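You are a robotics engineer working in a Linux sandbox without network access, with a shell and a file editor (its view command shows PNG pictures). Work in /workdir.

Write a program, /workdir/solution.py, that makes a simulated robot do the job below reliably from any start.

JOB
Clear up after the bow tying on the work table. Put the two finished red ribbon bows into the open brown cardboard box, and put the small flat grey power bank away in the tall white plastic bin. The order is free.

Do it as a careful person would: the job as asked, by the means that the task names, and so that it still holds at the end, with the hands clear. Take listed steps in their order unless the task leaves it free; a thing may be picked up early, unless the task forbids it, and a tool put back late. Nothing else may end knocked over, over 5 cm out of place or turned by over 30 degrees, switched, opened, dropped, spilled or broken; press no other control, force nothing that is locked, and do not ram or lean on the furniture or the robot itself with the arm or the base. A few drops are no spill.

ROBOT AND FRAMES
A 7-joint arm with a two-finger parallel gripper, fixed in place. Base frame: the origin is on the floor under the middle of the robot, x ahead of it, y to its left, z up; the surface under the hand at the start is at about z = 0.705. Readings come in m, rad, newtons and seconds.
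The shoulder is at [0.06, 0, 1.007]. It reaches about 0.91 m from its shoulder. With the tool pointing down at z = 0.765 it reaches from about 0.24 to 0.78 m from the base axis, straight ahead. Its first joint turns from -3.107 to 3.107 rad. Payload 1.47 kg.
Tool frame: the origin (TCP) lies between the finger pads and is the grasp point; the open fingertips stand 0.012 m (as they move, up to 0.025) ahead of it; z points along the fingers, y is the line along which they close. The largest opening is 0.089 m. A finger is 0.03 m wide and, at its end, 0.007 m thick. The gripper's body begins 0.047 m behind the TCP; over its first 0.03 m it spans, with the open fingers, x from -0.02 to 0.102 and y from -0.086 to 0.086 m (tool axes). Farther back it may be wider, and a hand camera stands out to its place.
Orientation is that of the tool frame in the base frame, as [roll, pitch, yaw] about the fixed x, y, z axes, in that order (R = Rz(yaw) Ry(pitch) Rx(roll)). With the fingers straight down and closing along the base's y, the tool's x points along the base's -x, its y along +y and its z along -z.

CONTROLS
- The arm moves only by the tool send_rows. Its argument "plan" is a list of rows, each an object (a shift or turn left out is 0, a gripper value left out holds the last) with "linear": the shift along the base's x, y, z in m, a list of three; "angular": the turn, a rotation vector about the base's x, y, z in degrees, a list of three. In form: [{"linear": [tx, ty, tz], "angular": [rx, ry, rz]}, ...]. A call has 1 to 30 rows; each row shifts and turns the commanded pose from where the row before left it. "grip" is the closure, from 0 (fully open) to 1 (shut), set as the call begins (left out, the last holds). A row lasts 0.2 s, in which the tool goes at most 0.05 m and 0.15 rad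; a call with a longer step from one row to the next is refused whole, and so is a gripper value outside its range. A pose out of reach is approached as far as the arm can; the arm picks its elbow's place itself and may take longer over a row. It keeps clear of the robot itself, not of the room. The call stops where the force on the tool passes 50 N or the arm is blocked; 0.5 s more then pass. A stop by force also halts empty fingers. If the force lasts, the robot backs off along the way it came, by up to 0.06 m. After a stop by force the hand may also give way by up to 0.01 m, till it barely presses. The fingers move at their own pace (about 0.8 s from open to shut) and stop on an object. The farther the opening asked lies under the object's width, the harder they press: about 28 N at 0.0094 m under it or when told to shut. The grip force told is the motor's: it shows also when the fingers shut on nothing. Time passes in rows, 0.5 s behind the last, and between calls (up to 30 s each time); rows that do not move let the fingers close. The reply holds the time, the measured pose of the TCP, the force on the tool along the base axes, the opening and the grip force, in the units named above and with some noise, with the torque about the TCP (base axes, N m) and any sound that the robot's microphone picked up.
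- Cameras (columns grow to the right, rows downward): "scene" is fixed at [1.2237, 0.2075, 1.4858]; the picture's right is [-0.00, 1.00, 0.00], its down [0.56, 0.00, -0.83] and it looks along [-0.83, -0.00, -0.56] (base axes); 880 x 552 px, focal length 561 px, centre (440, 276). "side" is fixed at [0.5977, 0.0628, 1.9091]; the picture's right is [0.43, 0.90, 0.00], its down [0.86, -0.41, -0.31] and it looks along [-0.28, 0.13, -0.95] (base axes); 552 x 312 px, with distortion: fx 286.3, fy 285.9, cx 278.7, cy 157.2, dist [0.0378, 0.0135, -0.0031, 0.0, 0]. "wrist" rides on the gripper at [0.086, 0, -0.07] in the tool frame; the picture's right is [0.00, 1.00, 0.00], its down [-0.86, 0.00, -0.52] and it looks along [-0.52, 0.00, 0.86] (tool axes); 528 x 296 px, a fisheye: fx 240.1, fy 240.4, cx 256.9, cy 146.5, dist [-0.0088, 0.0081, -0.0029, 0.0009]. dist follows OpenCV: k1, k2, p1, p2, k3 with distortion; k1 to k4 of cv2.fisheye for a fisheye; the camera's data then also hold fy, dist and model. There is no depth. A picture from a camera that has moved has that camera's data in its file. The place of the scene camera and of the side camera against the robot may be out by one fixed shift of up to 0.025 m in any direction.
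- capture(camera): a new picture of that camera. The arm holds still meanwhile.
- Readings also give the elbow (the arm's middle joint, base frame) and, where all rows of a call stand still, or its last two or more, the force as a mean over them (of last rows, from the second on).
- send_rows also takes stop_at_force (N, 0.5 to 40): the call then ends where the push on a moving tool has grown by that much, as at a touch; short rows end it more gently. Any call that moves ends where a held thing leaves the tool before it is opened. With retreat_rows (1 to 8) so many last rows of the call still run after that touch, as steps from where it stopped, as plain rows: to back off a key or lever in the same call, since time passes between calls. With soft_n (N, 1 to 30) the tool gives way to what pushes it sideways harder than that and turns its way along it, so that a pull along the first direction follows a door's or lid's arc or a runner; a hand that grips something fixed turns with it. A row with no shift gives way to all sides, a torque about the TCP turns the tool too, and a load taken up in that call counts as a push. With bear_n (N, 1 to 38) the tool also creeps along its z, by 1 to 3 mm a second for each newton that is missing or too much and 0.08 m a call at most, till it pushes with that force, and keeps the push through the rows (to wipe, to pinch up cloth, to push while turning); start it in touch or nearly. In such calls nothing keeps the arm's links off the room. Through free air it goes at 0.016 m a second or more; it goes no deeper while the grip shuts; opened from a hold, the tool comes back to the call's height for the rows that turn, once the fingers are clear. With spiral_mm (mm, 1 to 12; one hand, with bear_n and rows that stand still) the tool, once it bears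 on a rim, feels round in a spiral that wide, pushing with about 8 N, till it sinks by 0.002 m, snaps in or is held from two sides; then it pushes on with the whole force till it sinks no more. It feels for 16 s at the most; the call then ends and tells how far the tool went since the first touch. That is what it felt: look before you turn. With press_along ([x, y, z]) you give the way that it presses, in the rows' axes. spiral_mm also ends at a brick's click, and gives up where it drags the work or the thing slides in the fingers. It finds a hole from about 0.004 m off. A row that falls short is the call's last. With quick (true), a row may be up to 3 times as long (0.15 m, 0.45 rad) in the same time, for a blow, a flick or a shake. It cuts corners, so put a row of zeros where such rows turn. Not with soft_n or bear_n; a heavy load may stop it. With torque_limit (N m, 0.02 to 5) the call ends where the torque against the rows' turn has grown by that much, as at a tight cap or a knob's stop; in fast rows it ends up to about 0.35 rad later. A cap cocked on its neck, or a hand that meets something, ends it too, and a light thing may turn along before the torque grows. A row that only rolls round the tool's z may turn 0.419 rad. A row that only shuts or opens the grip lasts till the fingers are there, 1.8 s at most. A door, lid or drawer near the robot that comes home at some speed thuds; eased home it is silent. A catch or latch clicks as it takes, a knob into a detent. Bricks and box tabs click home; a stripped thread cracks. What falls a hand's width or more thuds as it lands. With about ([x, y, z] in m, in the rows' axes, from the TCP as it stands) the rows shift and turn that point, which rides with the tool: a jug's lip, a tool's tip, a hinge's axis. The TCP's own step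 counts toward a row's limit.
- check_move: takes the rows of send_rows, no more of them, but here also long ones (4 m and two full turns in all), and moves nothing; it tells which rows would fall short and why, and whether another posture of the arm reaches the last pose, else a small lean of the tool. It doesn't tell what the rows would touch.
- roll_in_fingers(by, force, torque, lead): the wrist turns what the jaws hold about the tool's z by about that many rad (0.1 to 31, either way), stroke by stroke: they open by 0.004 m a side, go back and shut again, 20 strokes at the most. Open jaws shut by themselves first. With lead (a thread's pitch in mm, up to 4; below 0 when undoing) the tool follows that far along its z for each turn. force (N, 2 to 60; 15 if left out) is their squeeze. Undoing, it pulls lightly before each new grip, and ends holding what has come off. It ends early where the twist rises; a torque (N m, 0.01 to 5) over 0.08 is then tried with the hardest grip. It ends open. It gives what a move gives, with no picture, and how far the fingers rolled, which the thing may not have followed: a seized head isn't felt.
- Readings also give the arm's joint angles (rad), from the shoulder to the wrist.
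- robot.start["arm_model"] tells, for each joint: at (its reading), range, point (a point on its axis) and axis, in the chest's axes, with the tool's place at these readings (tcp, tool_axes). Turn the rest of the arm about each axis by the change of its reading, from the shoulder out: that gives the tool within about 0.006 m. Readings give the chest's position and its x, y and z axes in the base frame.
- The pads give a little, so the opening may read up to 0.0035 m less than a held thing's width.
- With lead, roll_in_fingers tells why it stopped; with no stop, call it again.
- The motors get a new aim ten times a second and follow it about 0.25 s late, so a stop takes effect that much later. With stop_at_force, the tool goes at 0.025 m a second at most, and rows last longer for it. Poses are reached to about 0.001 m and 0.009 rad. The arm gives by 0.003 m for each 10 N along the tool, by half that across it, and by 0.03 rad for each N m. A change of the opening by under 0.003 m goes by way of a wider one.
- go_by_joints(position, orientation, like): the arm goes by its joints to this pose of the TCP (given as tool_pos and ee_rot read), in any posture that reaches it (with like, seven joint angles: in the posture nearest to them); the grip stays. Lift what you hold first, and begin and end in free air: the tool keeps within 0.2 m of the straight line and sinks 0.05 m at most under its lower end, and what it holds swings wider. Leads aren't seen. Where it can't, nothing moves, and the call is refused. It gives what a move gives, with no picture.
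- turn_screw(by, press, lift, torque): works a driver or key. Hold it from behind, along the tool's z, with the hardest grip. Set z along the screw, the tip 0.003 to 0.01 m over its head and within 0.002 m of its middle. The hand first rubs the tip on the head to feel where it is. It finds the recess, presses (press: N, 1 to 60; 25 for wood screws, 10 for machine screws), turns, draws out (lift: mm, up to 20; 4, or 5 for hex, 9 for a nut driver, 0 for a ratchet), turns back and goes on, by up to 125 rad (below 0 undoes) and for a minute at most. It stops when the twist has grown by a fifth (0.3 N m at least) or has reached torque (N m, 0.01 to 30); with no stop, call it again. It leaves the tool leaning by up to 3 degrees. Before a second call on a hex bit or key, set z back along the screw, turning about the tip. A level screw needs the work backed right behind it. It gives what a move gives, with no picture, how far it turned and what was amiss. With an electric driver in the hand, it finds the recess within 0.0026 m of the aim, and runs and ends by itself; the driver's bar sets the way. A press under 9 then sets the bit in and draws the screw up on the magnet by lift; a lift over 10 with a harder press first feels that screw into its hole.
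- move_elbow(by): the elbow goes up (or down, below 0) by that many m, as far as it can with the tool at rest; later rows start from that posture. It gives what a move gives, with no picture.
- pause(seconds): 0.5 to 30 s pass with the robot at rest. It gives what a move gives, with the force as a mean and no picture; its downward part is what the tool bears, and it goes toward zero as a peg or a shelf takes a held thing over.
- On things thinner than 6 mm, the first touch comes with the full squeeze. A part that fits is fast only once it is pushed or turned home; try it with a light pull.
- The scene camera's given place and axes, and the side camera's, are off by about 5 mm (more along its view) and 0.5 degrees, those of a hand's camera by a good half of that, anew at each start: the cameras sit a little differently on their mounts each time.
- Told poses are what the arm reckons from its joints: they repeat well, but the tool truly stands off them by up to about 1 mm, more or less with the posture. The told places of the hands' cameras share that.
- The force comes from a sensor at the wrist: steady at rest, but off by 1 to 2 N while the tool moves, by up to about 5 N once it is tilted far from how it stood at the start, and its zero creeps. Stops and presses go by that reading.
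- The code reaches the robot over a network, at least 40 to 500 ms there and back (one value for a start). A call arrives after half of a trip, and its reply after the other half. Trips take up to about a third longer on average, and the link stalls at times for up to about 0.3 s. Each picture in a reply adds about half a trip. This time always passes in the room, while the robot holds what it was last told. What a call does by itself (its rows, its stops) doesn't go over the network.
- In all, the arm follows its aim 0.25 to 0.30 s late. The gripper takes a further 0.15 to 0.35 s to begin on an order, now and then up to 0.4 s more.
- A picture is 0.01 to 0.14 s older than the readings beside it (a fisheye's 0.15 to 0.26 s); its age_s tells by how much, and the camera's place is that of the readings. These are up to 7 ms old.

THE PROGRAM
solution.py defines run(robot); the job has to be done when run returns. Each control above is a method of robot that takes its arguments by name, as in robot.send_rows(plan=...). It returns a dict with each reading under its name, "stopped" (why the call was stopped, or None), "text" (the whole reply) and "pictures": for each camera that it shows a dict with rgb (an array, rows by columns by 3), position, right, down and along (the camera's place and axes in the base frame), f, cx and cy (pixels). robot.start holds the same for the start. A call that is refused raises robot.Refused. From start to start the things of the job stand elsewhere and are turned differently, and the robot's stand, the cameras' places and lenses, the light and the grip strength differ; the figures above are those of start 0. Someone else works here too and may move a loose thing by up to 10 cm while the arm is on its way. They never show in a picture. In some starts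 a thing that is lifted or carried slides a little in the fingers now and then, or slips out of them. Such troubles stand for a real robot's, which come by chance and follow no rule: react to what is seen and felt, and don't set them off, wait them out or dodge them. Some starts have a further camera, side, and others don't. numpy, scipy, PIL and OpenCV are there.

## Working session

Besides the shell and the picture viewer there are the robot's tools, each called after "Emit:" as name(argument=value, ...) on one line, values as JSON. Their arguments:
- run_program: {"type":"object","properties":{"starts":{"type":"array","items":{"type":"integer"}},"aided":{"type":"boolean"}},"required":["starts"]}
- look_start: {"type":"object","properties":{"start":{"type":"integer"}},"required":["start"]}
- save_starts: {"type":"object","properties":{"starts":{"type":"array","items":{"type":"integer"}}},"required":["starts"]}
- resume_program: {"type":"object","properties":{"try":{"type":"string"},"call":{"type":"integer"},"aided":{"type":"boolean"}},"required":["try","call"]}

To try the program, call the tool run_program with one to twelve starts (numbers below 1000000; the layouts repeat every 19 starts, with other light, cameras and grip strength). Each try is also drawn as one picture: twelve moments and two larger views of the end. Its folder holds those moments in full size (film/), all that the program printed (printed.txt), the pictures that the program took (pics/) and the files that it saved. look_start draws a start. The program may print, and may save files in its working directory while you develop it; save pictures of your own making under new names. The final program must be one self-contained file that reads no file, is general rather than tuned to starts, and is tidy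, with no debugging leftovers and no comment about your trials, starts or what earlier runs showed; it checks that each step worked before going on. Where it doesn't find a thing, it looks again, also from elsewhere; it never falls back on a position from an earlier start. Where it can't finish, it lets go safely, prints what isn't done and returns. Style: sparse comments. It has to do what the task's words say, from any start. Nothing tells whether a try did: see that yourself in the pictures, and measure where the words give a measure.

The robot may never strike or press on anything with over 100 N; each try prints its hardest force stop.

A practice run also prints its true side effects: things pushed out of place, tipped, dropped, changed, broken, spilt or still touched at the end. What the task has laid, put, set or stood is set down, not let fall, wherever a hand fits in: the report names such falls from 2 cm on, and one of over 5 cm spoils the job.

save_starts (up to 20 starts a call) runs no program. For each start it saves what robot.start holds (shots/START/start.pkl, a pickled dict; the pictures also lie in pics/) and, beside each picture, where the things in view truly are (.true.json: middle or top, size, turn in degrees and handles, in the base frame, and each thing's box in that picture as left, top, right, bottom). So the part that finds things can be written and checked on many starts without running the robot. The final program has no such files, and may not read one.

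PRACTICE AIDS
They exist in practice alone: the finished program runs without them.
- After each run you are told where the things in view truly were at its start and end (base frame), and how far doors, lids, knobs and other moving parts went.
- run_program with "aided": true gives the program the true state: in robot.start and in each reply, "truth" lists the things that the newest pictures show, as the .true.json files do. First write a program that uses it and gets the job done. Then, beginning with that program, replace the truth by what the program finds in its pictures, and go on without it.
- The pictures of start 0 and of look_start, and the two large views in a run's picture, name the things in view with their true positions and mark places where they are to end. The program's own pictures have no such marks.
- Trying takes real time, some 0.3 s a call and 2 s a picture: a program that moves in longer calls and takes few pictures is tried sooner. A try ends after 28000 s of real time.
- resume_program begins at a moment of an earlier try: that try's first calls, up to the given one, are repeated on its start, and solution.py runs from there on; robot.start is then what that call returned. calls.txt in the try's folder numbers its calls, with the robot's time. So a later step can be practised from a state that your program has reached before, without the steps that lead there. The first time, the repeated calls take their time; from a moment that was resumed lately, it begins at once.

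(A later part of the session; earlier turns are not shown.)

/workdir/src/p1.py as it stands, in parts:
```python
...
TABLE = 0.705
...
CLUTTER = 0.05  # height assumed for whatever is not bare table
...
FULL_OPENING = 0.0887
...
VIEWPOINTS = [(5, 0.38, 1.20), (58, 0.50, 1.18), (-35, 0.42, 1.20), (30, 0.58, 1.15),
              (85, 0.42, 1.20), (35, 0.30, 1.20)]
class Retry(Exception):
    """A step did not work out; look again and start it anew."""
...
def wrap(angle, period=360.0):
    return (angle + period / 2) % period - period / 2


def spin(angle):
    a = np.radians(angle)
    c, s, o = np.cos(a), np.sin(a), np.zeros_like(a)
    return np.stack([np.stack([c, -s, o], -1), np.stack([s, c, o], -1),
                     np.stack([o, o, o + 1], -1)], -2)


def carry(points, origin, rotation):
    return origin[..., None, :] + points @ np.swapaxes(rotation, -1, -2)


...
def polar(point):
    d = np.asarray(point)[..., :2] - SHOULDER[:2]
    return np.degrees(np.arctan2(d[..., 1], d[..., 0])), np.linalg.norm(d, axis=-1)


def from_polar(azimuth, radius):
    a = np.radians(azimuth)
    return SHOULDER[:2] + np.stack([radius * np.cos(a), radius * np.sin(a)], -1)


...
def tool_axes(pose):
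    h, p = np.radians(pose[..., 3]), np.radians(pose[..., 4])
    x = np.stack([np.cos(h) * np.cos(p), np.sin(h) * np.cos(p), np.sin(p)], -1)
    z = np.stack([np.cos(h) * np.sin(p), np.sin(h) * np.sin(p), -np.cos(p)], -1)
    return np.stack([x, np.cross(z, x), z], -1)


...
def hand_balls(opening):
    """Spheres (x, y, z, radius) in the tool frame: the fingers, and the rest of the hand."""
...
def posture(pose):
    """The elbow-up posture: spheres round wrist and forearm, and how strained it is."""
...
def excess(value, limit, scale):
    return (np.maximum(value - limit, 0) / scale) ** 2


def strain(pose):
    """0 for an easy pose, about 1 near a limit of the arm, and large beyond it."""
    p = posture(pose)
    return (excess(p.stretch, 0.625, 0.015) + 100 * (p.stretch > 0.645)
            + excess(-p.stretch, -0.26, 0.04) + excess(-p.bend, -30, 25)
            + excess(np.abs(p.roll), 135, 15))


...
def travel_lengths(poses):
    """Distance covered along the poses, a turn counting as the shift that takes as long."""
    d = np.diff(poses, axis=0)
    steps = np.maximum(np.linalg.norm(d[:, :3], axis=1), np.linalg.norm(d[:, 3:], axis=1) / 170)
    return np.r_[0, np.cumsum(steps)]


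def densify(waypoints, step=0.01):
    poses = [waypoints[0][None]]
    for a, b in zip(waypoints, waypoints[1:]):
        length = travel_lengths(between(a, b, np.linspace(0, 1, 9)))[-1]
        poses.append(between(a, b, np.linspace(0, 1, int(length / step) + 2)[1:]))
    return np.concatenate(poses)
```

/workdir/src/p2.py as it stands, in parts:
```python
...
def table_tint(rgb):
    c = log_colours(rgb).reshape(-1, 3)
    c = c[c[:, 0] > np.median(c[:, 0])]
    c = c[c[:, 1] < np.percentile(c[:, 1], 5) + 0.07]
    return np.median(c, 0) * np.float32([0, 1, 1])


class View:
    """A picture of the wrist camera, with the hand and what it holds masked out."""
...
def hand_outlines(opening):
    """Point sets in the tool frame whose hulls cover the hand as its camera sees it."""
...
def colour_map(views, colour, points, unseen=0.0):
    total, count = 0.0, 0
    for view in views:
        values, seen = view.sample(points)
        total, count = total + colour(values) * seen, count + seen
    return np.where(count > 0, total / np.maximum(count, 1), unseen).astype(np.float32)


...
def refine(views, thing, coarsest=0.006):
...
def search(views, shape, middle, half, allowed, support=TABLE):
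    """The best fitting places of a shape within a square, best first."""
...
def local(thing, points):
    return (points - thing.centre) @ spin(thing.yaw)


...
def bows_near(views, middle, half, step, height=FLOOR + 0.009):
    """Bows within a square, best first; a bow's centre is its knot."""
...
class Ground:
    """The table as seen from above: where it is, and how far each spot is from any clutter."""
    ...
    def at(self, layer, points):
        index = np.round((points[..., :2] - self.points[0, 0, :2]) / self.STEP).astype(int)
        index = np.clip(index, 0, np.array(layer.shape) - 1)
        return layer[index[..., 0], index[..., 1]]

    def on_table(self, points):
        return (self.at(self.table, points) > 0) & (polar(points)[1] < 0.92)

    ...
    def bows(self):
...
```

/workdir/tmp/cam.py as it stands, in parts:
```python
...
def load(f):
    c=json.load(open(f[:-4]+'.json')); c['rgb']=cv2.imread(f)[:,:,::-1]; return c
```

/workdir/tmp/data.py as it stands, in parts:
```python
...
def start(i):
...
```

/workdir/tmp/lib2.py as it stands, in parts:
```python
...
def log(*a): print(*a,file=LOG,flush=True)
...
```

```bash
cd /workdir && cat > src/p3.py <<'EOF'


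# ---------------------------------------------------------------- moving

class Arm:
    """The robot, and the pose and opening last asked of it."""

    def __init__(self, robot):
        self.robot, self.reply = robot, robot.start
        self.opening = FULL_OPENING
        self.load = None
        self.sync()

    def measured(self):
        axes = Rotation.from_euler("xyz", self.reply["ee_rot"]).as_matrix()
        return np.array(self.reply["tool_pos"], float), axes

    def sync(self):
        position, self.axes = self.measured()
        joints = np.degrees(self.reply["joint angles"])
        near = joints[0] + joints[2] - joints[6]
        heading = near + wrap(np.degrees(np.arctan2(self.axes[0, 1], -self.axes[1, 1])) - near)
        self.pose = np.r_[position, heading, np.degrees(np.arcsin(self.axes[2, 0]))]

    def send(self, poses, **options):
        """One row to each pose. False if the arm did not get to the last."""
        for first in range(0, len(poses), 30):
            rows = []
            for pose in poses[first:first + 30]:
                axes = tool_axes(pose)
                turn = Rotation.from_matrix(axes @ self.axes.T).as_rotvec(degrees=True)
                rows.append({"linear": (pose[:3] - self.pose[:3]).tolist(), "angular": turn.tolist()})
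                self.pose, self.axes = pose, axes
            self.reply = self.robot.send_rows(plan=rows, **options)
            position, axes = self.measured()
            astray = (np.linalg.norm(position - self.pose[:3]) > 0.012
                      or Rotation.from_matrix(axes @ self.axes.T).magnitude() > 0.07)
            if self.reply["stopped"] or astray or any(k.startswith("out of reach") for k in self.reply):
                self.sync()
                return False
        return True

    def follow(self, waypoints, step=0.04, **options):
        poses = densify([self.pose, *waypoints], 0.002)
        covered = travel_lengths(poses)
        count = int(np.ceil(covered[-1] / step + 1e-6))
        steps = np.ones(count) if step < 0.012 else np.r_[0.3, 0.7, np.ones(count - 1), 0.6, 0.25]
        marks = np.cumsum(steps) / steps.sum() * covered[-1]
        return self.send(np.stack([np.interp(marks, covered, c) for c in poses.T], -1), **options)

    def move(self, *waypoints, **options):
        held = self.holding()
        arrived = self.follow(waypoints, **options)
        if held and not self.holding():
            raise Retry("it slipped out of the fingers")
        if not arrived:
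            raise Retry(self.reply["stopped"] or "a pose was out of reach")

    def grip(self, opening):
        self.opening = opening
        self.reply = self.robot.send_rows(plan=[{}], grip=float(1 - opening / FULL_OPENING))

    def holding(self):
        return self.load is not None and self.reply["width"] > self.opening + 0.0008


def distance_to(thing, points):
    """Distance from points to a block, or to the walls of a hollow one."""
    shape, p = thing.shape, local(thing, points)
    level = np.clip(p[..., 2:] / shape.height + 0.5, 0, 1)
    q = np.abs(p[..., :2]) - (shape.foot + (shape.top - shape.lip - shape.foot) * level) + shape.corner
    side = np.linalg.norm(np.maximum(q, 0), axis=-1) + np.minimum(q.max(-1), 0) - shape.corner
    if shape.hollow:
        side = np.maximum(-side, side - shape.lip)
    above = p[..., 2] - shape.height / 2
    return np.hypot(np.maximum(side, 0), np.maximum(above, 0)) + np.minimum(np.maximum(side, above), 0)


def gaps(poses, opening, load, things, ground=None):
    """How far the arm and its load are from each thing, from the clutter and from the table."""
    balls = np.concatenate([*hand_balls(opening), *([] if load is None else [load])])
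    arm = posture(poses)
    points = np.concatenate([carry(balls[:, :3], poses[..., :3], tool_axes(poses)), arm.balls], -2)
    distances = [distance_to(thing, points) for thing in things]
    if ground is not None:
        height = points[..., 2] - TABLE
        distances += [np.maximum(ground.at(ground.room, points), height - CLUTTER), height]
    return np.array([(d - np.r_[balls[:, 3], arm.radii]).min(-1) for d in distances])


def at_height(pose, z):
    """The pose raised to z, drawn in toward the base as far as the arm's reach demands."""
    azimuth, radius = polar(pose)
    options = np.tile(pose, (12, 1))
    options[:, :2] = from_polar(azimuth, radius - 0.02 * np.arange(12))
    options[:, 2] = max(z, pose[2])
    return options[np.argmax(posture(options).stretch < 0.63)]


def route(start, goal, clearance):
    """The cheapest clear way: direct, or up, across and down."""
    ways = [[goal]]
    for z in np.arange(min(start[2], goal[2]) + 0.03, 1.24, 0.035):
        up, down = at_height(start, z), at_height(goal, z)
        ways += [[up, down, goal], [up, goal], [down, goal]]
    least = np.minimum(clearance(np.array([start, goal])).min(1), 0.012)[:, None] - 0.003
    costs = []
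    for way in ways:
        poses = densify([start, *way])
        room = clearance(poses)
        toll = 1 + excess(-room, -0.04, 0.01).sum(0) + 3 * strain(poses)
        costs.append(np.sum(toll[1:] * np.diff(travel_lengths(poses))) + 1e3 * np.any(room < least))
    if min(costs) > 1e3:
        raise Retry("there is no clear way")
    return ways[np.argmin(costs)]
EOF
cat > tmp/gather.py <<'EOF'

import pickle
def run(robot):
    arm=Arm(robot); L=[]; T={}
    def note(o):
        for t in o['truth']: T[t['name']]=t
    note(robot.start)
    def cap(tag):
        o=robot.capture(camera='wrist'); note(o)
        L.append(dict(tag=tag,cam=o['pictures']['wrist'],truth=o['truth'],reply={k:v for k,v in arm.reply.items() if k not in('pictures','truth')}))
    for k in (0,1):
        az,r,z=VIEWPOINTS[k]
        ok=arm.follow([np.r_[from_polar(az,r),z,az,31]]); cap('view%d'%k)
        if not ok: print('stop',arm.reply['text'][:300])
    b=T['white plastic bin']; c=np.array(b['centre']); az,r=polar(c); h=az+wrap(b['yaw']-az,180)
    p=np.r_[c[:2]-.06*spin(h)[:2,0],1.13,h,31]
    ok=arm.follow([at_height(p,1.13)]); cap('bin')
    if not ok: print('stop',arm.reply['text'][:300])
    pickle.dump(L,open('log.pkl','wb'))
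EOF
cat src/p1.py src/p2.py src/p3.py tmp/gather.py > solution.py && python -c "import solution"
```

```text
(no output)
```

Emit:
run_program(starts=[38,39,40,41,42,43,44,45,46,47], aided=true)

```text
start 38: the program ran to its end; ended at 13 s after 7 calls; force stops 0; side effects: none; picture: runs/011_start38/film.png
truly, at the start (base frame, m): ribbon bow middle [0.686, 0.137, 0.713], turned 96.0 degrees; small packing box middle [0.464, -0.073, 0.745], turned -163.0 degrees; ribbon bow middle [0.699, 0.23, 0.713], turned -94.0 degrees; grey power bank middle [0.4, 0.27, 0.715], turned 90.0 degrees; white plastic bin middle [0.369, 0.523, 0.84], turned 87.0 degrees
truly, at the end (base frame, m): ribbon bow middle [0.686, 0.137, 0.713], turned 96.0 degrees; small packing box middle [0.464, -0.073, 0.745], turned -163.0 degrees; ribbon bow middle [0.699, 0.23, 0.713], turned -94.0 degrees; grey power bank middle [0.4, 0.27, 0.715], turned 90.0 degrees; white plastic bin middle [0.369, 0.523, 0.84], turned 87.0 degrees; black charger middle [0.378, 0.477, 0.732], turned 91.0 degrees; charger lead middle [0.346, 0.517, 0.712]; charger lead's plug middle [0.402, 0.594, 0.715], turned 88.0 degrees

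start 39: the program ran to its end; ended at 15 s after 7 calls; force stops 0; side effects: none; picture: runs/011_start39/film.png
truly, at the start (base frame, m): ribbon bow middle [0.636, 0.137, 0.713], turned 96.0 degrees; small packing box middle [0.386, 0.009, 0.745], turned -13.0 degrees; ribbon bow middle [0.649, 0.23, 0.713], turned -94.0 degrees; grey power bank middle [0.35, 0.27, 0.715], turned 90.0 degrees; white plastic bin middle [0.33, 0.698, 0.84], turned -81.0 degrees
truly, at the end (base frame, m): ribbon bow middle [0.636, 0.137, 0.713], turned 96.0 degrees; small packing box middle [0.386, 0.009, 0.745], turned -13.0 degrees; ribbon bow middle [0.649, 0.23, 0.713], turned -94.0 degrees; grey power bank middle [0.35, 0.27, 0.715], turned 90.0 degrees; white plastic bin middle [0.33, 0.698, 0.84], turned -81.0 degrees; charger lead's plug middle [0.313, 0.621, 0.715], turned -80.0 degrees; black charger middle [0.311, 0.741, 0.732], turned -77.0 degrees; charger lead middle [0.351, 0.709, 0.712]

start 40: the program ran to its end; ended at 16 s after 6 calls; force stops 0; side effects: none; picture: runs/011_start40/film.png
truly, at the start (base frame, m): ribbon bow middle [0.636, 0.137, 0.713], turned 96.0 degrees; small packing box middle [0.363, -0.078, 0.745], turned -158.0 degrees; ribbon bow middle [0.649, 0.23, 0.713], turned -94.0 degrees; grey power bank middle [0.35, 0.27, 0.715], turned 90.0 degrees; white plastic bin middle [0.356, 0.617, 0.84], turned -60.0 degrees
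truly, at the end (base frame, m): ribbon bow middle [0.636, 0.137, 0.713], turned 96.0 degrees; small packing box middle [0.363, -0.078, 0.745], turned -158.0 degrees; ribbon bow middle [0.649, 0.23, 0.713], turned -94.0 degrees; grey power bank middle [0.35, 0.27, 0.715], turned 90.0 degrees; white plastic bin middle [0.356, 0.617, 0.84], turned -60.0 degrees; charger lead's plug middle [0.367, 0.539, 0.715], turned -59.0 degrees; black charger middle [0.323, 0.65, 0.732], turned -56.0 degrees; charger lead middle [0.371, 0.635, 0.712]; kitchen scale tare button middle [0.544, 0.46, 0.724], slid to -0.0 (shut 0.0, open 0.002); tally counter count key middle [0.592, 0.706, 0.755], slid to -0.0 (shut 0.0, open 0.005)
truly, parts that move: kitchen scale tare button slides from 0 (shut) to 2 (open) mm: -0 at the start, -0 to -0 on the way, -0 at the end; tally counter count key slides from 0 (shut) to 5 (open) mm: -0 at the start, -0 to -0 on the way, -0 at the end

start 41: the program ran to its end; ended at 14 s after 6 calls; force stops 0; side effects: none; picture: runs/011_start41/film.png
truly, at the start (base frame, m): ribbon bow middle [0.586, 0.137, 0.713], turned 96.0 degrees; small packing box middle [0.381, -0.11, 0.745], turned 39.0 degrees; ribbon bow middle [0.599, 0.23, 0.713], turned -94.0 degrees; grey power bank middle [0.3, 0.27, 0.715], turned 90.0 degrees; white plastic bin middle [0.29, 0.663, 0.84], turned 94.0 degrees
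truly, at the end (base frame, m): ribbon bow middle [0.586, 0.137, 0.713], turned 96.0 degrees; small packing box middle [0.381, -0.11, 0.745], turned 39.0 degrees; ribbon bow middle [0.599, 0.23, 0.713], turned -94.0 degrees; grey power bank middle [0.3, 0.27, 0.715], turned 90.0 degrees; white plastic bin middle [0.29, 0.663, 0.84], turned 94.0 degrees; black charger middle [0.305, 0.619, 0.732], turned 98.0 degrees; charger lead middle [0.268, 0.654, 0.712]; charger lead's plug middle [0.314, 0.738, 0.715], turned 94.0 degrees

start 42: the program ran to its end; ended at 13 s after 6 calls; force stops 0; side effects: none; picture: runs/011_start42/film.png
truly, at the start (base frame, m): ribbon bow middle [0.586, 0.187, 0.713], turned 96.0 degrees; small packing box middle [0.394, -0.021, 0.745], turned 150.0 degrees; ribbon bow middle [0.599, 0.28, 0.713], turned -94.0 degrees; grey power bank middle [0.3, 0.32, 0.715], turned 90.0 degrees; white plastic bin middle [0.298, 0.637, 0.84], turned -97.0 degrees
truly, at the end (base frame, m): ribbon bow middle [0.586, 0.187, 0.713], turned 96.0 degrees; small packing box middle [0.394, -0.021, 0.745], turned 150.0 degrees; ribbon bow middle [0.599, 0.28, 0.713], turned -94.0 degrees; grey power bank middle [0.3, 0.32, 0.715], turned 90.0 degrees; white plastic bin middle [0.298, 0.637, 0.84], turned -97.0 degrees; charger lead's plug middle [0.26, 0.568, 0.715], turned -96.0 degrees; black charger middle [0.291, 0.683, 0.732], turned -93.0 degrees; charger lead middle [0.321, 0.642, 0.712]

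start 43: the program ran to its end; ended at 14 s after 6 calls; force stops 0; side effects: none; picture: runs/011_start43/film.png
truly, at the start (base frame, m): ribbon bow middle [0.636, 0.187, 0.713], turned 96.0 degrees; small packing box middle [0.325, -0.005, 0.745], turned -168.0 degrees; ribbon bow middle [0.649, 0.28, 0.713], turned -94.0 degrees; grey power bank middle [0.35, 0.32, 0.715], turned 90.0 degrees; white plastic bin middle [0.37, 0.57, 0.84], turned 90.0 degrees
truly, at the end (base frame, m): ribbon bow middle [0.636, 0.187, 0.713], turned 96.0 degrees; small packing box middle [0.325, -0.005, 0.745], turned -168.0 degrees; ribbon bow middle [0.649, 0.28, 0.713], turned -94.0 degrees; grey power bank middle [0.35, 0.32, 0.715], turned 90.0 degrees; white plastic bin middle [0.37, 0.57, 0.84], turned 90.0 degrees; black charger middle [0.382, 0.525, 0.732], turned 94.0 degrees; charger lead middle [0.347, 0.563, 0.712]; charger lead's plug middle [0.399, 0.643, 0.715], turned 91.0 degrees; kitchen scale tare button middle [0.544, 0.51, 0.724], slid to -0.0 (shut 0.0, open 0.002)
truly, parts that move: kitchen scale tare button slides from 0 (shut) to 2 (open) mm: -0 at the start, -0 to -0 on the way, -0 at the end

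start 44: the program ran to its end; ended at 16 s after 6 calls; force stops 0; side effects: none; picture: runs/011_start44/film.png
truly, at the start (base frame, m): ribbon bow middle [0.636, 0.137, 0.713], turned 96.0 degrees; small packing box middle [0.432, 0.057, 0.745], turned 179.0 degrees; ribbon bow middle [0.649, 0.23, 0.713], turned -94.0 degrees; grey power bank middle [0.35, 0.27, 0.715], turned 90.0 degrees; white plastic bin middle [0.353, 0.496, 0.84], turned 3.0 degrees
truly, at the end (base frame, m): ribbon bow middle [0.636, 0.137, 0.713], turned 96.0 degrees; small packing box middle [0.432, 0.057, 0.745], turned 179.0 degrees; ribbon bow middle [0.649, 0.23, 0.713], turned -94.0 degrees; grey power bank middle [0.35, 0.27, 0.715], turned 90.0 degrees; white plastic bin middle [0.353, 0.496, 0.84], turned 3.0 degrees; black charger middle [0.308, 0.482, 0.732], turned 7.0 degrees; charger lead middle [0.344, 0.518, 0.712]; charger lead's plug middle [0.427, 0.471, 0.715], turned 4.0 degrees

start 45: the program ran to its end; ended at 13 s after 6 calls; force stops 0; side effects: none; picture: runs/011_start45/film.png
truly, at the start (base frame, m): ribbon bow middle [0.586, 0.137, 0.713], turned 96.0 degrees; small packing box middle [0.388, -0.093, 0.745], turned 135.0 degrees; ribbon bow middle [0.599, 0.23, 0.713], turned -94.0 degrees; grey power bank middle [0.3, 0.27, 0.715], turned 90.0 degrees; white plastic bin middle [0.32, 0.52, 0.84], turned 90.0 degrees
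truly, at the end (base frame, m): ribbon bow middle [0.586, 0.137, 0.713], turned 96.0 degrees; small packing box middle [0.388, -0.093, 0.745], turned 135.0 degrees; ribbon bow middle [0.599, 0.23, 0.713], turned -94.0 degrees; grey power bank middle [0.3, 0.27, 0.715], turned 90.0 degrees; white plastic bin middle [0.32, 0.52, 0.84], turned 90.0 degrees; black charger middle [0.332, 0.475, 0.732], turned 94.0 degrees; charger lead middle [0.297, 0.513, 0.712]; charger lead's plug middle [0.349, 0.593, 0.715], turned 91.0 degrees; kitchen scale tare button middle [0.494, 0.46, 0.724], slid to -0.0 (shut 0.0, open 0.002)
truly, parts that move: kitchen scale tare button slides from 0 (shut) to 2 (open) mm: -0 at the start, -0 to -0 on the way, -0 at the end

start 46: the program ran to its end; ended at 14 s after 7 calls; force stops 0; side effects: none; picture: runs/011_start46/film.png
truly, at the start (base frame, m): ribbon bow middle [0.636, 0.137, 0.713], turned 96.0 degrees; small packing box middle [0.347, -0.018, 0.745], turned 49.0 degrees; ribbon bow middle [0.649, 0.23, 0.713], turned -94.0 degrees; grey power bank middle [0.35, 0.27, 0.715], turned 90.0 degrees; white plastic bin middle [0.323, 0.548, 0.84], turned 92.0 degrees
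truly, at the end (base frame, m): ribbon bow middle [0.636, 0.137, 0.713], turned 96.0 degrees; small packing box middle [0.347, -0.018, 0.745], turned 49.0 degrees; ribbon bow middle [0.649, 0.23, 0.713], turned -94.0 degrees; grey power bank middle [0.35, 0.27, 0.715], turned 90.0 degrees; white plastic bin middle [0.323, 0.548, 0.84], turned 92.0 degrees; black charger middle [0.336, 0.503, 0.732], turned 96.0 degrees; charger lead middle [0.301, 0.54, 0.712]; charger lead's plug middle [0.35, 0.622, 0.715], turned 92.0 degrees

start 47: the program ran to its end; ended at 14 s after 6 calls; force stops 0; side effects: none; picture: runs/011_start47/film.png
truly, at the start (base frame, m): ribbon bow middle [0.636, 0.087, 0.713], turned 96.0 degrees; small packing box middle [0.328, -0.173, 0.745], turned 9.0 degrees; ribbon bow middle [0.649, 0.18, 0.713], turned -94.0 degrees; grey power bank middle [0.35, 0.22, 0.715], turned 90.0 degrees; white plastic bin middle [0.375, 0.484, 0.84], turned -70.0 degrees
truly, at the end (base frame, m): ribbon bow middle [0.636, 0.087, 0.713], turned 96.0 degrees; small packing box middle [0.328, -0.173, 0.745], turned 9.0 degrees; ribbon bow middle [0.649, 0.18, 0.713], turned -94.0 degrees; grey power bank middle [0.35, 0.22, 0.715], turned 90.0 degrees; white plastic bin middle [0.375, 0.484, 0.84], turned -70.0 degrees; charger lead's plug middle [0.373, 0.405, 0.715], turned -69.0 degrees; black charger middle [0.348, 0.522, 0.732], turned -66.0 degrees; charger lead middle [0.393, 0.499, 0.712]; kitchen scale tare button middle [0.544, 0.41, 0.724], slid to -0.0 (shut 0.0, open 0.002)
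truly, parts that move: kitchen scale tare button slides from 0 (shut) to 2 (open) mm: -0 at the start, -0 to -0 on the way, -0 at the end
```

Emit:
run_program(starts=[48,49,50,51,52,53,54,55,56], aided=true)

```text
start 48: the program ran to its end; ended at 13 s after 6 calls; force stops 0; side effects: none; picture: runs/012_start48/film.png
truly, at the start (base frame, m): ribbon bow middle [0.586, 0.087, 0.713], turned 96.0 degrees; small packing box middle [0.404, -0.168, 0.745], turned 155.0 degrees; ribbon bow middle [0.599, 0.18, 0.713], turned -94.0 degrees; grey power bank middle [0.3, 0.22, 0.715], turned 90.0 degrees; white plastic bin middle [0.316, 0.656, 0.84], turned 68.0 degrees
truly, at the end (base frame, m): ribbon bow middle [0.586, 0.087, 0.713], turned 96.0 degrees; small packing box middle [0.404, -0.168, 0.745], turned 155.0 degrees; ribbon bow middle [0.599, 0.18, 0.713], turned -94.0 degrees; grey power bank middle [0.3, 0.22, 0.715], turned 90.0 degrees; white plastic bin middle [0.316, 0.656, 0.84], turned 68.0 degrees; black charger middle [0.309, 0.61, 0.732], turned 71.0 degrees; charger lead middle [0.292, 0.658, 0.712]; charger lead's plug middle [0.371, 0.712, 0.715], turned 68.0 degrees

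start 49: the program ran to its end; ended at 14 s after 6 calls; force stops 0; side effects: none; picture: runs/012_start49/film.png
truly, at the start (base frame, m): ribbon bow middle [0.636, 0.187, 0.713], turned 96.0 degrees; small packing box middle [0.335, 0.059, 0.745], turned -24.0 degrees; ribbon bow middle [0.649, 0.28, 0.713], turned -94.0 degrees; grey power bank middle [0.35, 0.32, 0.715], turned 90.0 degrees; white plastic bin middle [0.355, 0.564, 0.84], turned 62.0 degrees
truly, at the end (base frame, m): ribbon bow middle [0.636, 0.187, 0.713], turned 96.0 degrees; small packing box middle [0.335, 0.059, 0.745], turned -24.0 degrees; ribbon bow middle [0.649, 0.28, 0.713], turned -94.0 degrees; grey power bank middle [0.35, 0.32, 0.715], turned 90.0 degrees; white plastic bin middle [0.355, 0.564, 0.84], turned 62.0 degrees; black charger middle [0.344, 0.519, 0.732], turned 66.0 degrees; charger lead middle [0.332, 0.568, 0.712]; charger lead's plug middle [0.415, 0.615, 0.715], turned 63.0 degrees

start 50: the program ran to its end; ended at 14 s after 6 calls; force stops 0; side effects: none; picture: runs/012_start50/film.png
truly, at the start (base frame, m): small packing box middle [0.365, 0.005, 0.745], turned 142.0 degrees; grey power bank middle [0.35, 0.27, 0.715], turned 90.0 degrees; white plastic bin middle [0.343, 0.73, 0.84], turned 68.0 degrees
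truly, at the end (base frame, m): small packing box middle [0.365, 0.005, 0.745], turned 142.0 degrees; grey power bank middle [0.35, 0.27, 0.715], turned 90.0 degrees; white plastic bin middle [0.343, 0.73, 0.84], turned 68.0 degrees; black charger middle [0.337, 0.684, 0.732], turned 72.0 degrees; charger lead middle [0.319, 0.732, 0.712]; charger lead's plug middle [0.398, 0.787, 0.715], turned 68.0 degrees

start 51: the program ran to its end; ended at 14 s after 6 calls; force stops 0; side effects: none; picture: runs/012_start51/film.png
truly, at the start (base frame, m): ribbon bow middle [0.636, 0.137, 0.713], turned 96.0 degrees; small packing box middle [0.388, -0.072, 0.745], turned 176.0 degrees; grey power bank middle [0.35, 0.27, 0.715], turned 90.0 degrees; white plastic bin middle [0.409, 0.583, 0.84], turned 88.0 degrees
truly, at the end (base frame, m): ribbon bow middle [0.636, 0.137, 0.713], turned 96.0 degrees; small packing box middle [0.388, -0.072, 0.745], turned 176.0 degrees; grey power bank middle [0.35, 0.27, 0.715], turned 90.0 degrees; white plastic bin middle [0.409, 0.583, 0.84], turned 88.0 degrees; black charger middle [0.419, 0.537, 0.732], turned 92.0 degrees; charger lead middle [0.386, 0.576, 0.712]; charger lead's plug middle [0.441, 0.655, 0.715], turned 89.0 degrees

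start 52: the program ran to its end; ended at 14 s after 6 calls; force stops 0; side effects: none; picture: runs/012_start52/film.png
truly, at the start (base frame, m): ribbon bow middle [0.586, 0.187, 0.713], turned 96.0 degrees; small packing box middle [0.306, 0.074, 0.745], turned -139.0 degrees; ribbon bow middle [0.599, 0.28, 0.713], turned -94.0 degrees; grey power bank middle [0.3, 0.32, 0.715], turned 90.0 degrees; white plastic bin middle [0.284, 0.598, 0.84], turned 76.0 degrees
truly, at the end (base frame, m): ribbon bow middle [0.586, 0.187, 0.713], turned 96.0 degrees; small packing box middle [0.306, 0.074, 0.745], turned -139.0 degrees; ribbon bow middle [0.599, 0.28, 0.713], turned -94.0 degrees; grey power bank middle [0.3, 0.32, 0.715], turned 90.0 degrees; white plastic bin middle [0.284, 0.598, 0.84], turned 76.0 degrees; black charger middle [0.285, 0.551, 0.732], turned 80.0 degrees; charger lead middle [0.26, 0.596, 0.712]; charger lead's plug middle [0.33, 0.662, 0.715], turned 77.0 degrees

start 53: the program ran to its end; ended at 14 s after 6 calls; force stops 0; side effects: none; picture: runs/012_start53/film.png
truly, at the start (base frame, m): ribbon bow middle [0.636, 0.137, 0.713], turned 96.0 degrees; small packing box middle [0.378, 0.02, 0.745], turned -139.0 degrees; ribbon bow middle [0.65, 0.23, 0.713], turned -94.0 degrees; grey power bank middle [0.35, 0.27, 0.715], turned 90.0 degrees; white plastic bin middle [0.353, 0.656, 0.84], turned -105.0 degrees
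truly, at the end (base frame, m): ribbon bow middle [0.636, 0.137, 0.713], turned 96.0 degrees; small packing box middle [0.378, 0.02, 0.745], turned -139.0 degrees; ribbon bow middle [0.65, 0.23, 0.713], turned -94.0 degrees; grey power bank middle [0.35, 0.27, 0.715], turned 90.0 degrees; white plastic bin middle [0.353, 0.656, 0.84], turned -105.0 degrees; charger lead's plug middle [0.306, 0.593, 0.715], turned -104.0 degrees; black charger middle [0.353, 0.703, 0.732], turned -101.0 degrees; charger lead middle [0.377, 0.657, 0.712]

start 54: the program ran to its end; ended at 14 s after 6 calls; force stops 0; side effects: none; picture: runs/012_start54/film.png
truly, at the start (base frame, m): ribbon bow middle [0.636, 0.137, 0.713], turned 96.0 degrees; small packing box middle [0.405, -0.147, 0.745], turned 175.0 degrees; ribbon bow middle [0.65, 0.23, 0.713], turned -94.0 degrees; grey power bank middle [0.35, 0.27, 0.715], turned 90.0 degrees; white plastic bin middle [0.342, 0.574, 0.84], turned 69.0 degrees
truly, at the end (base frame, m): ribbon bow middle [0.636, 0.137, 0.713], turned 96.0 degrees; small packing box middle [0.405, -0.147, 0.745], turned 175.0 degrees; ribbon bow middle [0.65, 0.23, 0.713], turned -94.0 degrees; grey power bank middle [0.35, 0.27, 0.715], turned 90.0 degrees; white plastic bin middle [0.342, 0.574, 0.84], turned 69.0 degrees; black charger middle [0.337, 0.527, 0.732], turned 73.0 degrees; charger lead middle [0.318, 0.575, 0.712]; charger lead's plug middle [0.395, 0.632, 0.715], turned 70.0 degrees

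start 55: the program ran to its end; ended at 13 s after 6 calls; force stops 0; side effects: none; picture: runs/012_start55/film.png
truly, at the start (base frame, m): ribbon bow middle [0.636, 0.087, 0.713], turned 96.0 degrees; small packing box middle [0.366, 0.006, 0.745], turned 145.0 degrees; ribbon bow middle [0.65, 0.18, 0.713], turned -94.0 degrees; grey power bank middle [0.35, 0.22, 0.715], turned 90.0 degrees; white plastic bin middle [0.327, 0.555, 0.84], turned 83.0 degrees
truly, at the end (base frame, m): ribbon bow middle [0.636, 0.087, 0.713], turned 96.0 degrees; small packing box middle [0.366, 0.006, 0.745], turned 145.0 degrees; ribbon bow middle [0.65, 0.18, 0.713], turned -94.0 degrees; grey power bank middle [0.35, 0.22, 0.715], turned 90.0 degrees; white plastic bin middle [0.327, 0.555, 0.84], turned 83.0 degrees; black charger middle [0.333, 0.509, 0.732], turned 87.0 degrees; charger lead middle [0.304, 0.551, 0.712]; charger lead's plug middle [0.365, 0.624, 0.715], turned 83.0 degrees

start 56: the program ran to its end; ended at 15 s after 6 calls; force stops 0; side effects: none; picture: runs/012_start56/film.png
truly, at the start (base frame, m): ribbon bow middle [0.636, 0.087, 0.713], turned 96.0 degrees; small packing box middle [0.434, -0.112, 0.745], turned -64.0 degrees; ribbon bow middle [0.649, 0.18, 0.713], turned -94.0 degrees; grey power bank middle [0.35, 0.22, 0.715], turned 90.0 degrees; white plastic bin middle [0.409, 0.62, 0.84], turned 91.0 degrees
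truly, at the end (base frame, m): ribbon bow middle [0.636, 0.087, 0.713], turned 96.0 degrees; small packing box middle [0.434, -0.112, 0.745], turned -64.0 degrees; ribbon bow middle [0.649, 0.18, 0.713], turned -94.0 degrees; grey power bank middle [0.35, 0.22, 0.715], turned 90.0 degrees; white plastic bin middle [0.409, 0.62, 0.84], turned 91.0 degrees; black charger middle [0.422, 0.575, 0.732], turned 95.0 degrees; charger lead middle [0.386, 0.612, 0.712]; tally counter count key middle [0.592, 0.656, 0.755], slid to -0.0 (shut 0.0, open 0.005); tally counter clear key middle [0.592, 0.69, 0.755], slid to -0.0 (shut 0.0, open 0.005); charger lead's plug middle [0.437, 0.694, 0.715], turned 92.0 degrees
truly, parts that move: tally counter count key slides from 0 (shut) to 5 (open) mm: -0 at the start, -0 to -0 on the way, -0 at the end; tally counter clear key slides from 0 (shut) to 5 (open) mm: -0 at the start, -0 to -0 on the way, -0 at the end
```

```bash
cd /workdir && cat > tmp/surv.py <<'EOF'
import sys,time,glob,pickle; sys.path.insert(0,'tmp')
import numpy as np
exec(open('src/p1.py').read()+open('src/p2.py').read()+open('src/p3.py').read())
def mk(e,tint):
    r=e['reply']; R=Rotation.from_euler('xyz',r['ee_rot']).as_matrix()
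    return View(e['cam'],tint,[carry(h,np.array(r['tool_pos']),R) for h in hand_outlines(r['width'])])
def surv(i):
    L=pickle.load(open(glob.glob(f'runs/01[123]_start{i}/log.pkl')[0],'rb')); T={}
    for e in L:
        for t in e['truth']: T.setdefault(t['name'],{})[tuple(t['centre'])]=t
    return L,{k:list(v.values()) for k,v in T.items()}
EOF
python - <<'EOF'
exec(open('tmp/surv.py').read())
rows=[]
for i in (38,40,44,49):
    L,T=surv(i); rows.append(np.hstack([e['cam']['rgb'] for e in L]))
cv2.imwrite('tmp/a.png',np.vstack(rows)[:,:,::-1])
EOF
```

```text
(no output)
```

View /workdir/tmp/a.png

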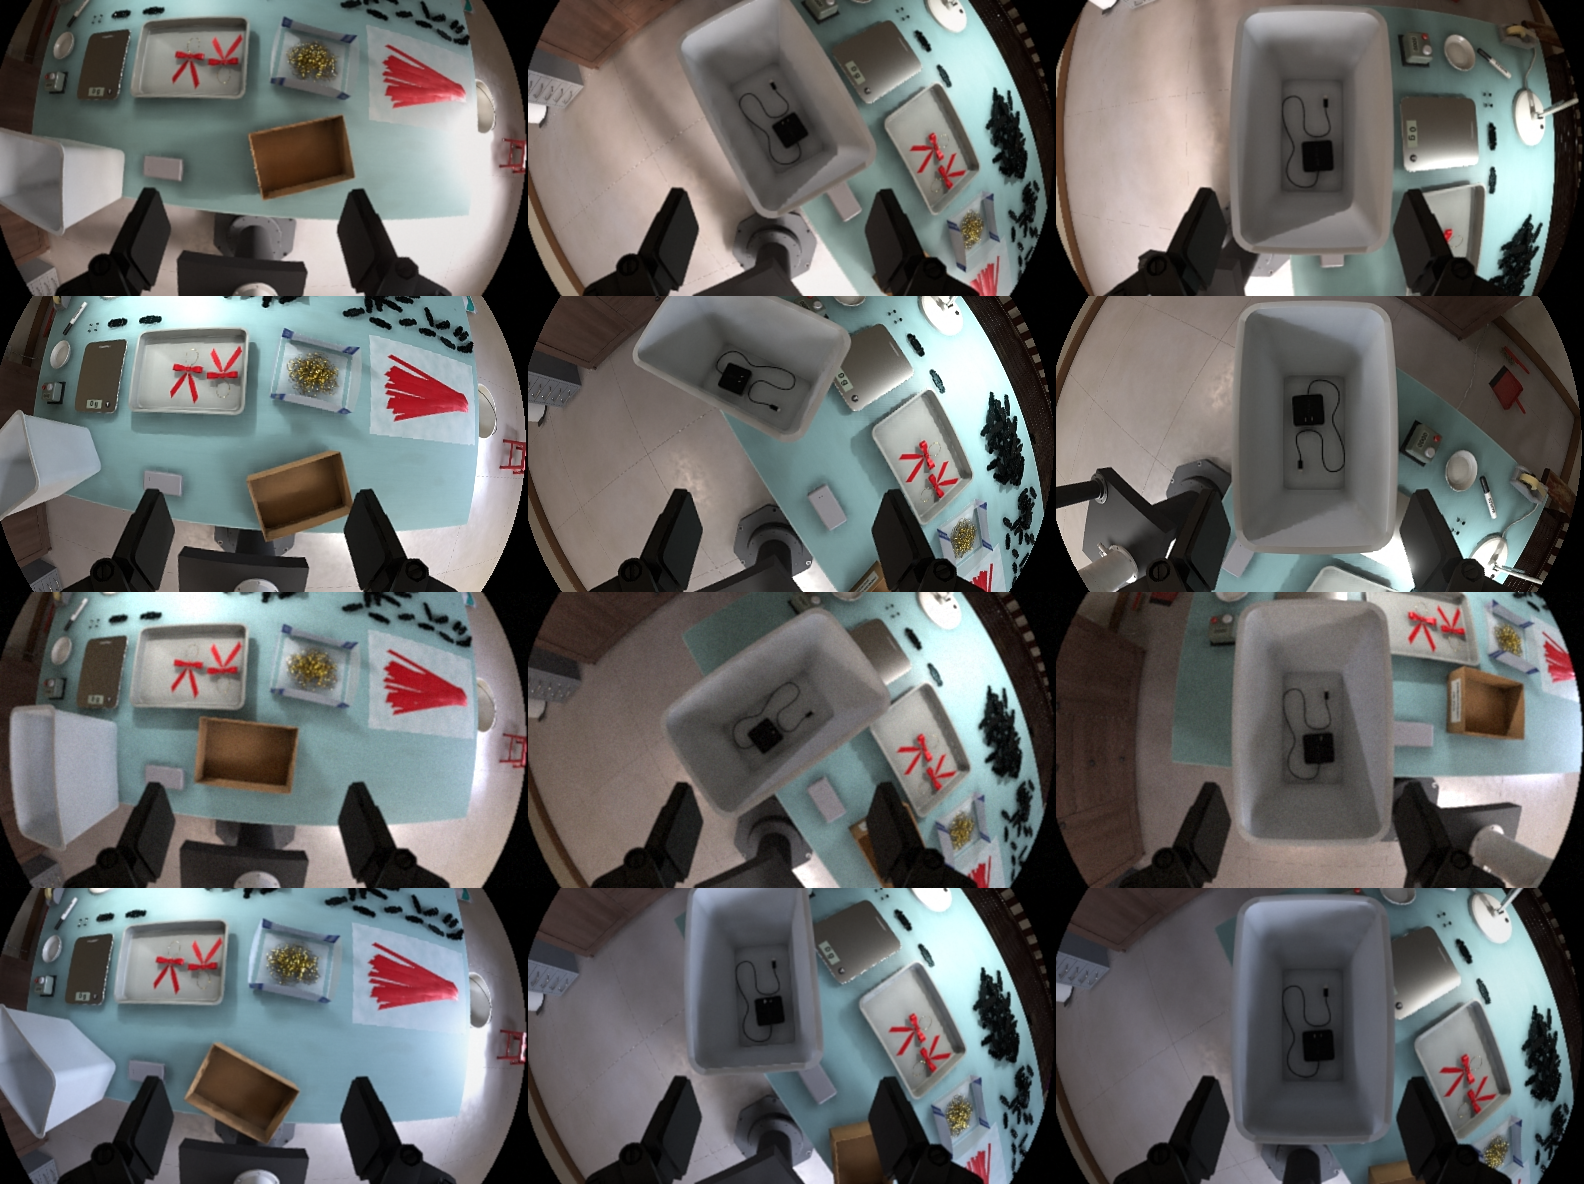

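```bash
cd /workdir && cat > tmp/t2.py <<'EOF'
exec(open('tmp/surv.py').read())
def err(t,T,off=0): return '%.2f e%3.0f %3.0f'%(t.score,1e3*np.linalg.norm(t.centre[:2]-T['centre'][:2]),wrap(t.yaw-T['yaw']-off,180))
def rival(f,T,off=0): 
    r=[t.score for t in f if np.linalg.norm(t.centre[:2]-T['centre'][:2])>.03 or abs(wrap(t.yaw-T['yaw']-off,180))>20]; return ' r%.2f'%(r[0] if r else 0)
def bows_true(T):
    p=np.array(T['grey power bank'][0]['centre'])
    return [dict(centre=(p+[.286,-.133,-.002]).tolist(),yaw=96),dict(centre=(p+[.299,-.04,-.002]).tolist(),yaw=-94)]
if __name__=='__main__':
  for i in range(int(sys.argv[1]),int(sys.argv[2])):
    L,T=surv(i); t0=time.time(); tint=table_tint(L[0]['cam']['rgb']); V=[mk(e,tint) for e in L]; g=Ground(V[:2]); o=[]
    for shape,n,off in ((BOX,'small packing box',90),(BIN,'white plastic bin',0),(FLAT,'grey power bank',0)):
        f=search(V[:2],shape,np.array([.5,.2]),.75,g.on_table)
        o.append(err(f[0],T[n][0],off)+rival(f,T[n][0],off) if f else 'none')
        if shape is BIN and f: o.append(err(refine(V[2:],f[0],.012),T[n][0]))
    b=g.bows()
    o.append(' '.join(min((err(x,t) for t in bows_true(T)),key=lambda s:float(s[6:9])) for x in b))
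    print(i,np.round(tint[1:].astype(float),2),' | '.join(o),'%.1fs'%(time.time()-t0))
EOF
python tmp/t2.py 38 57
```

```text
38 [-0.17 -0.03] 0.55 e  5  -1 r0.24 | 0.51 e  6  -1 r0.37 | 0.43 e  3  -1 | 0.61 e  3   0 r0.48 |  2.4s
39 [-0.24  0.02] 0.39 e  8  -1 r0.29 | 0.60 e  1  -1 r0.35 | 0.44 e  3   1 | 0.57 e  8   0 r0.53 |  2.4s
40 [-0.23  0.01] 0.61 e  5  -0 r0.43 | 0.54 e  3   1 r0.37 | 0.51 e  3   0 | 0.58 e  6   0 r0.55 |  2.9s
41 [-0.21  0.  ] 0.54 e 17   1 r0.45 | 0.47 e  4  -2 r0.37 | 0.39 e  5  -1 | 0.66 e  1   0 r0.50 |  2.9s
42 [-0.21  0.04] 0.63 e  6  -0 r0.40 | 0.46 e  7   0 r0.31 | 0.46 e  3   1 | 0.62 e  8   0 r0.52 |  3.1s
43 [-0.23  0.06] 0.39 e  7  -1 r0.37 | 0.50 e  5  -1 r0.35 | 0.44 e  3   1 | 0.66 e  4   0 r0.50 |  2.8s
44 [-0.19  0.02] 0.45 e  4   0 r0.35 | 0.47 e  2   0 r0.37 | 0.37 e  8  -1 | 0.62 e  1   0 r0.56 |  3.1s
45 [-0.23  0.04] 0.62 e 10   1 r0.40 | 0.49 e  5   1 r0.38 | 0.41 e  4  -0 | 0.56 e  1  -1 r0.52 |  2.8s
46 [-0.18 -0.01] 0.51 e  9   2 r0.29 | 0.45 e  7   2 r0.34 | 0.50 e  3   0 | 0.50 e273   6 r0.50 |  2.6s
47 [-0.2   0.04] 0.52 e  3  -2 r0.34 | 0.49 e  4   0 r0.31 | 0.46 e  6   0 | 0.57 e  1   0 r0.52 |  2.6s
48 [-0.17  0.01] 0.62 e 13  -1 r0.29 | 0.52 e 11   0 r0.36 | 0.53 e  5  -0 | 0.59 e  6   2 r0.52 |  2.7s
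49 [-0.24  0.08] 0.39 e  1  -1 r0.26 | 0.49 e  5  -1 r0.36 | 0.42 e  4   2 | 0.61 e  1  -1 r0.42 |  2.7s
50 [-0.23  0.03] 0.47 e  6  -0 r0.22 | 0.56 e  6  -3 r0.34 | 0.47 e  4  -0 | 0.64 e  5   2 r0.53 |  2.8s
51 [-0.27  0.04] 0.53 e  6  -0 r0.40 | 0.50 e 12  -0 r0.40 | 0.47 e  9  -0 | 0.57 e  8   0 r0.53 |  3.2s
52 [-0.22  0.04] 0.46 e 10   2 r0.24 | 0.51 e  3  -0 r0.36 | 0.46 e  3   1 | 0.69 e  5   0 r0.57 |  3.2s
53 [-0.23  0.  ] 0.48 e  4  -1 r0.25 | 0.54 e  5  -2 r0.35 | 0.49 e  4  -0 | 0.66 e  3   0 r0.54 |  3.0s
54 [-0.23  0.05] 0.58 e 15  -2 r0.37 | 0.51 e  7   0 r0.35 | 0.44 e  6  -1 | 0.63 e  1   0 r0.40 |  2.8s
55 [-0.15  0.  ] 0.47 e  1  -0 r0.20 | 0.47 e  3  -0 r0.32 | 0.48 e  4  -0 | 0.65 e  1   0 r0.53 |  2.7s
56 [-0.28  0.03] 0.50 e  6   1 r0.33 | 0.56 e  9   0 r0.36 | 0.48 e  1  -0 | 0.62 e  7   2 r0.52 |  2.9s
```

```bash
cd /workdir && python - <<'EOF'
exec(open('tmp/t2.py').read().split("if __name__")[0])
rows=[]
for i in (38,46,49):
    L,T=surv(i); tint=table_tint(L[0]['cam']['rgb']); V=[mk(e,tint) for e in L]; g=Ground(V[:2])
    r=colour_map(V[:2],red,g.points+UP*.013); br=colour_map(V[:2],brown,g.points+UP*.04); gr=colour_map(V[:2],grey,g.points+UP*.02)
    a=np.dstack([g.table*100,g.bare*200,r*255]); b=np.dstack([gr*255,gr*255*.7+br*70,br*255])
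    rows.append(np.hstack([a,b])[::-1,::-1].astype(np.uint8))
    mask = ndimage.binary_closing(r > 0.4, iterations=2); labels,count=ndimage.label(mask,np.ones((3,3)))
    for l in range(1,count+1):
        blob=g.points[labels==l]; m=blob.mean(0)
        if len(blob)>20: print(i,np.round(m,2),len(blob)*16e-6,g.on_table(m),[(np.round(x.centre,3),x.yaw,round(x.score,2)) for x in bows_near(V[:2],m,.1,.002)][:3])
    for t in search(V[:2],FLAT,np.array([.5,.2]),.75,g.on_table)[:4]: print('   bank',np.round(t.centre,2),round(t.yaw),round(t.score,2))
cv2.imwrite('tmp/a.png',cv2.resize(np.vstack(rows),None,fx=1.3,fy=1.3))
EOF
```

```text
38 [ 0.5  -0.97  0.7 ] 0.002032 False [(array([ 0.488, -0.994,  0.718]), np.float64(272.0), 1.12), (array([ 0.588, -0.996,  0.718]), np.float64(88.0), 1.05)]
38 [ 0.59 -0.97  0.7 ] 0.000976 False [(array([ 0.49 , -0.997,  0.718]), np.float64(276.0), 1.11), (array([ 0.588, -0.995,  0.718]), np.float64(88.0), 1.06)]
38 [0.69 0.19 0.7 ] 0.01048 True [(array([0.684, 0.137, 0.718]), np.float64(276.0), 1.23), (array([0.696, 0.233, 0.718]), np.float64(88.0), 1.21)]
38 [ 0.71 -0.44  0.7 ] 0.039936 True [(array([ 0.644, -0.344,  0.718]), np.float64(244.0), 1.22), (array([ 0.792, -0.362,  0.718]), np.float64(80.0), 1.19), (array([ 0.776, -0.434,  0.718]), np.float64(76.0), 1.13)]
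38 [0.88 0.87 0.7 ] 0.002848 False [(array([0.868, 0.868, 0.718]), np.float64(176.0), 0.79)]
   bank [0.4  0.27 0.72] 90 0.61
   bank [0.79 0.15 0.72] 94 0.48
   bank [0.62 0.14 0.72] 90 0.48
   bank [0.79 0.32 0.72] 92 0.41
46 [ 0.47 -0.97  0.7 ] 0.001392 False [(array([ 0.465, -0.988,  0.718]), np.float64(268.0), 0.97), (array([ 0.569, -0.984,  0.718]), np.float64(92.0), 0.92)]
46 [ 0.57 -0.97  0.7 ] 0.001104 False [(array([ 0.57 , -0.985,  0.718]), np.float64(96.0), 0.93), (array([ 0.468, -0.995,  0.718]), np.float64(272.0), 0.89)]
46 [0.64 0.18 0.7 ] 0.010447999999999999 True [(array([0.632, 0.135, 0.718]), np.float64(280.0), 1.21), (array([0.644, 0.231, 0.718]), np.float64(88.0), 1.17)]
46 [ 0.66 -0.45  0.7 ] 0.041263999999999995 True [(array([ 0.741, -0.36 ,  0.718]), np.float64(80.0), 1.32), (array([ 0.595, -0.352,  0.718]), np.float64(252.0), 1.18), (array([ 0.725, -0.432,  0.718]), np.float64(76.0), 1.14)]
46 [0.85 0.86 0.7 ] 0.002192 False [(array([0.841, 0.86 , 0.718]), np.float64(180.0), 0.71)]
   bank [0.59 0.14 0.72] 96 0.5
   bank [0.69 0.24 0.72] 96 0.48
   bank [0.73 0.16 0.72] 62 0.45
   bank [0.7  0.18 0.72] 96 0.45
49 [ 0.52 -0.96  0.71] 0.00552 False [(array([ 0.569, -0.99 ,  0.718]), np.float64(92.0), 1.23), (array([ 0.467, -0.984,  0.718]), np.float64(272.0), 1.13)]
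49 [0.64 0.23 0.7 ] 0.009583999999999999 True [(array([0.636, 0.186, 0.718]), np.float64(276.0), 1.27), (array([0.648, 0.282, 0.718]), np.float64(88.0), 1.26)]
49 [ 0.67 -0.4   0.7 ] 0.040992 True [(array([ 0.744, -0.315,  0.718]), np.float64(80.0), 1.31), (array([ 0.598, -0.303,  0.718]), np.float64(248.0), 1.19), (array([ 0.728, -0.387,  0.718]), np.float64(76.0), 1.15)]
   bank [0.35 0.32 0.72] 89 0.61
   bank [0.69 0.29 0.72] 90 0.42
   bank [0.74 0.2  0.72] 97 0.4
   bank [0.74 0.22 0.72] 79 0.39
```

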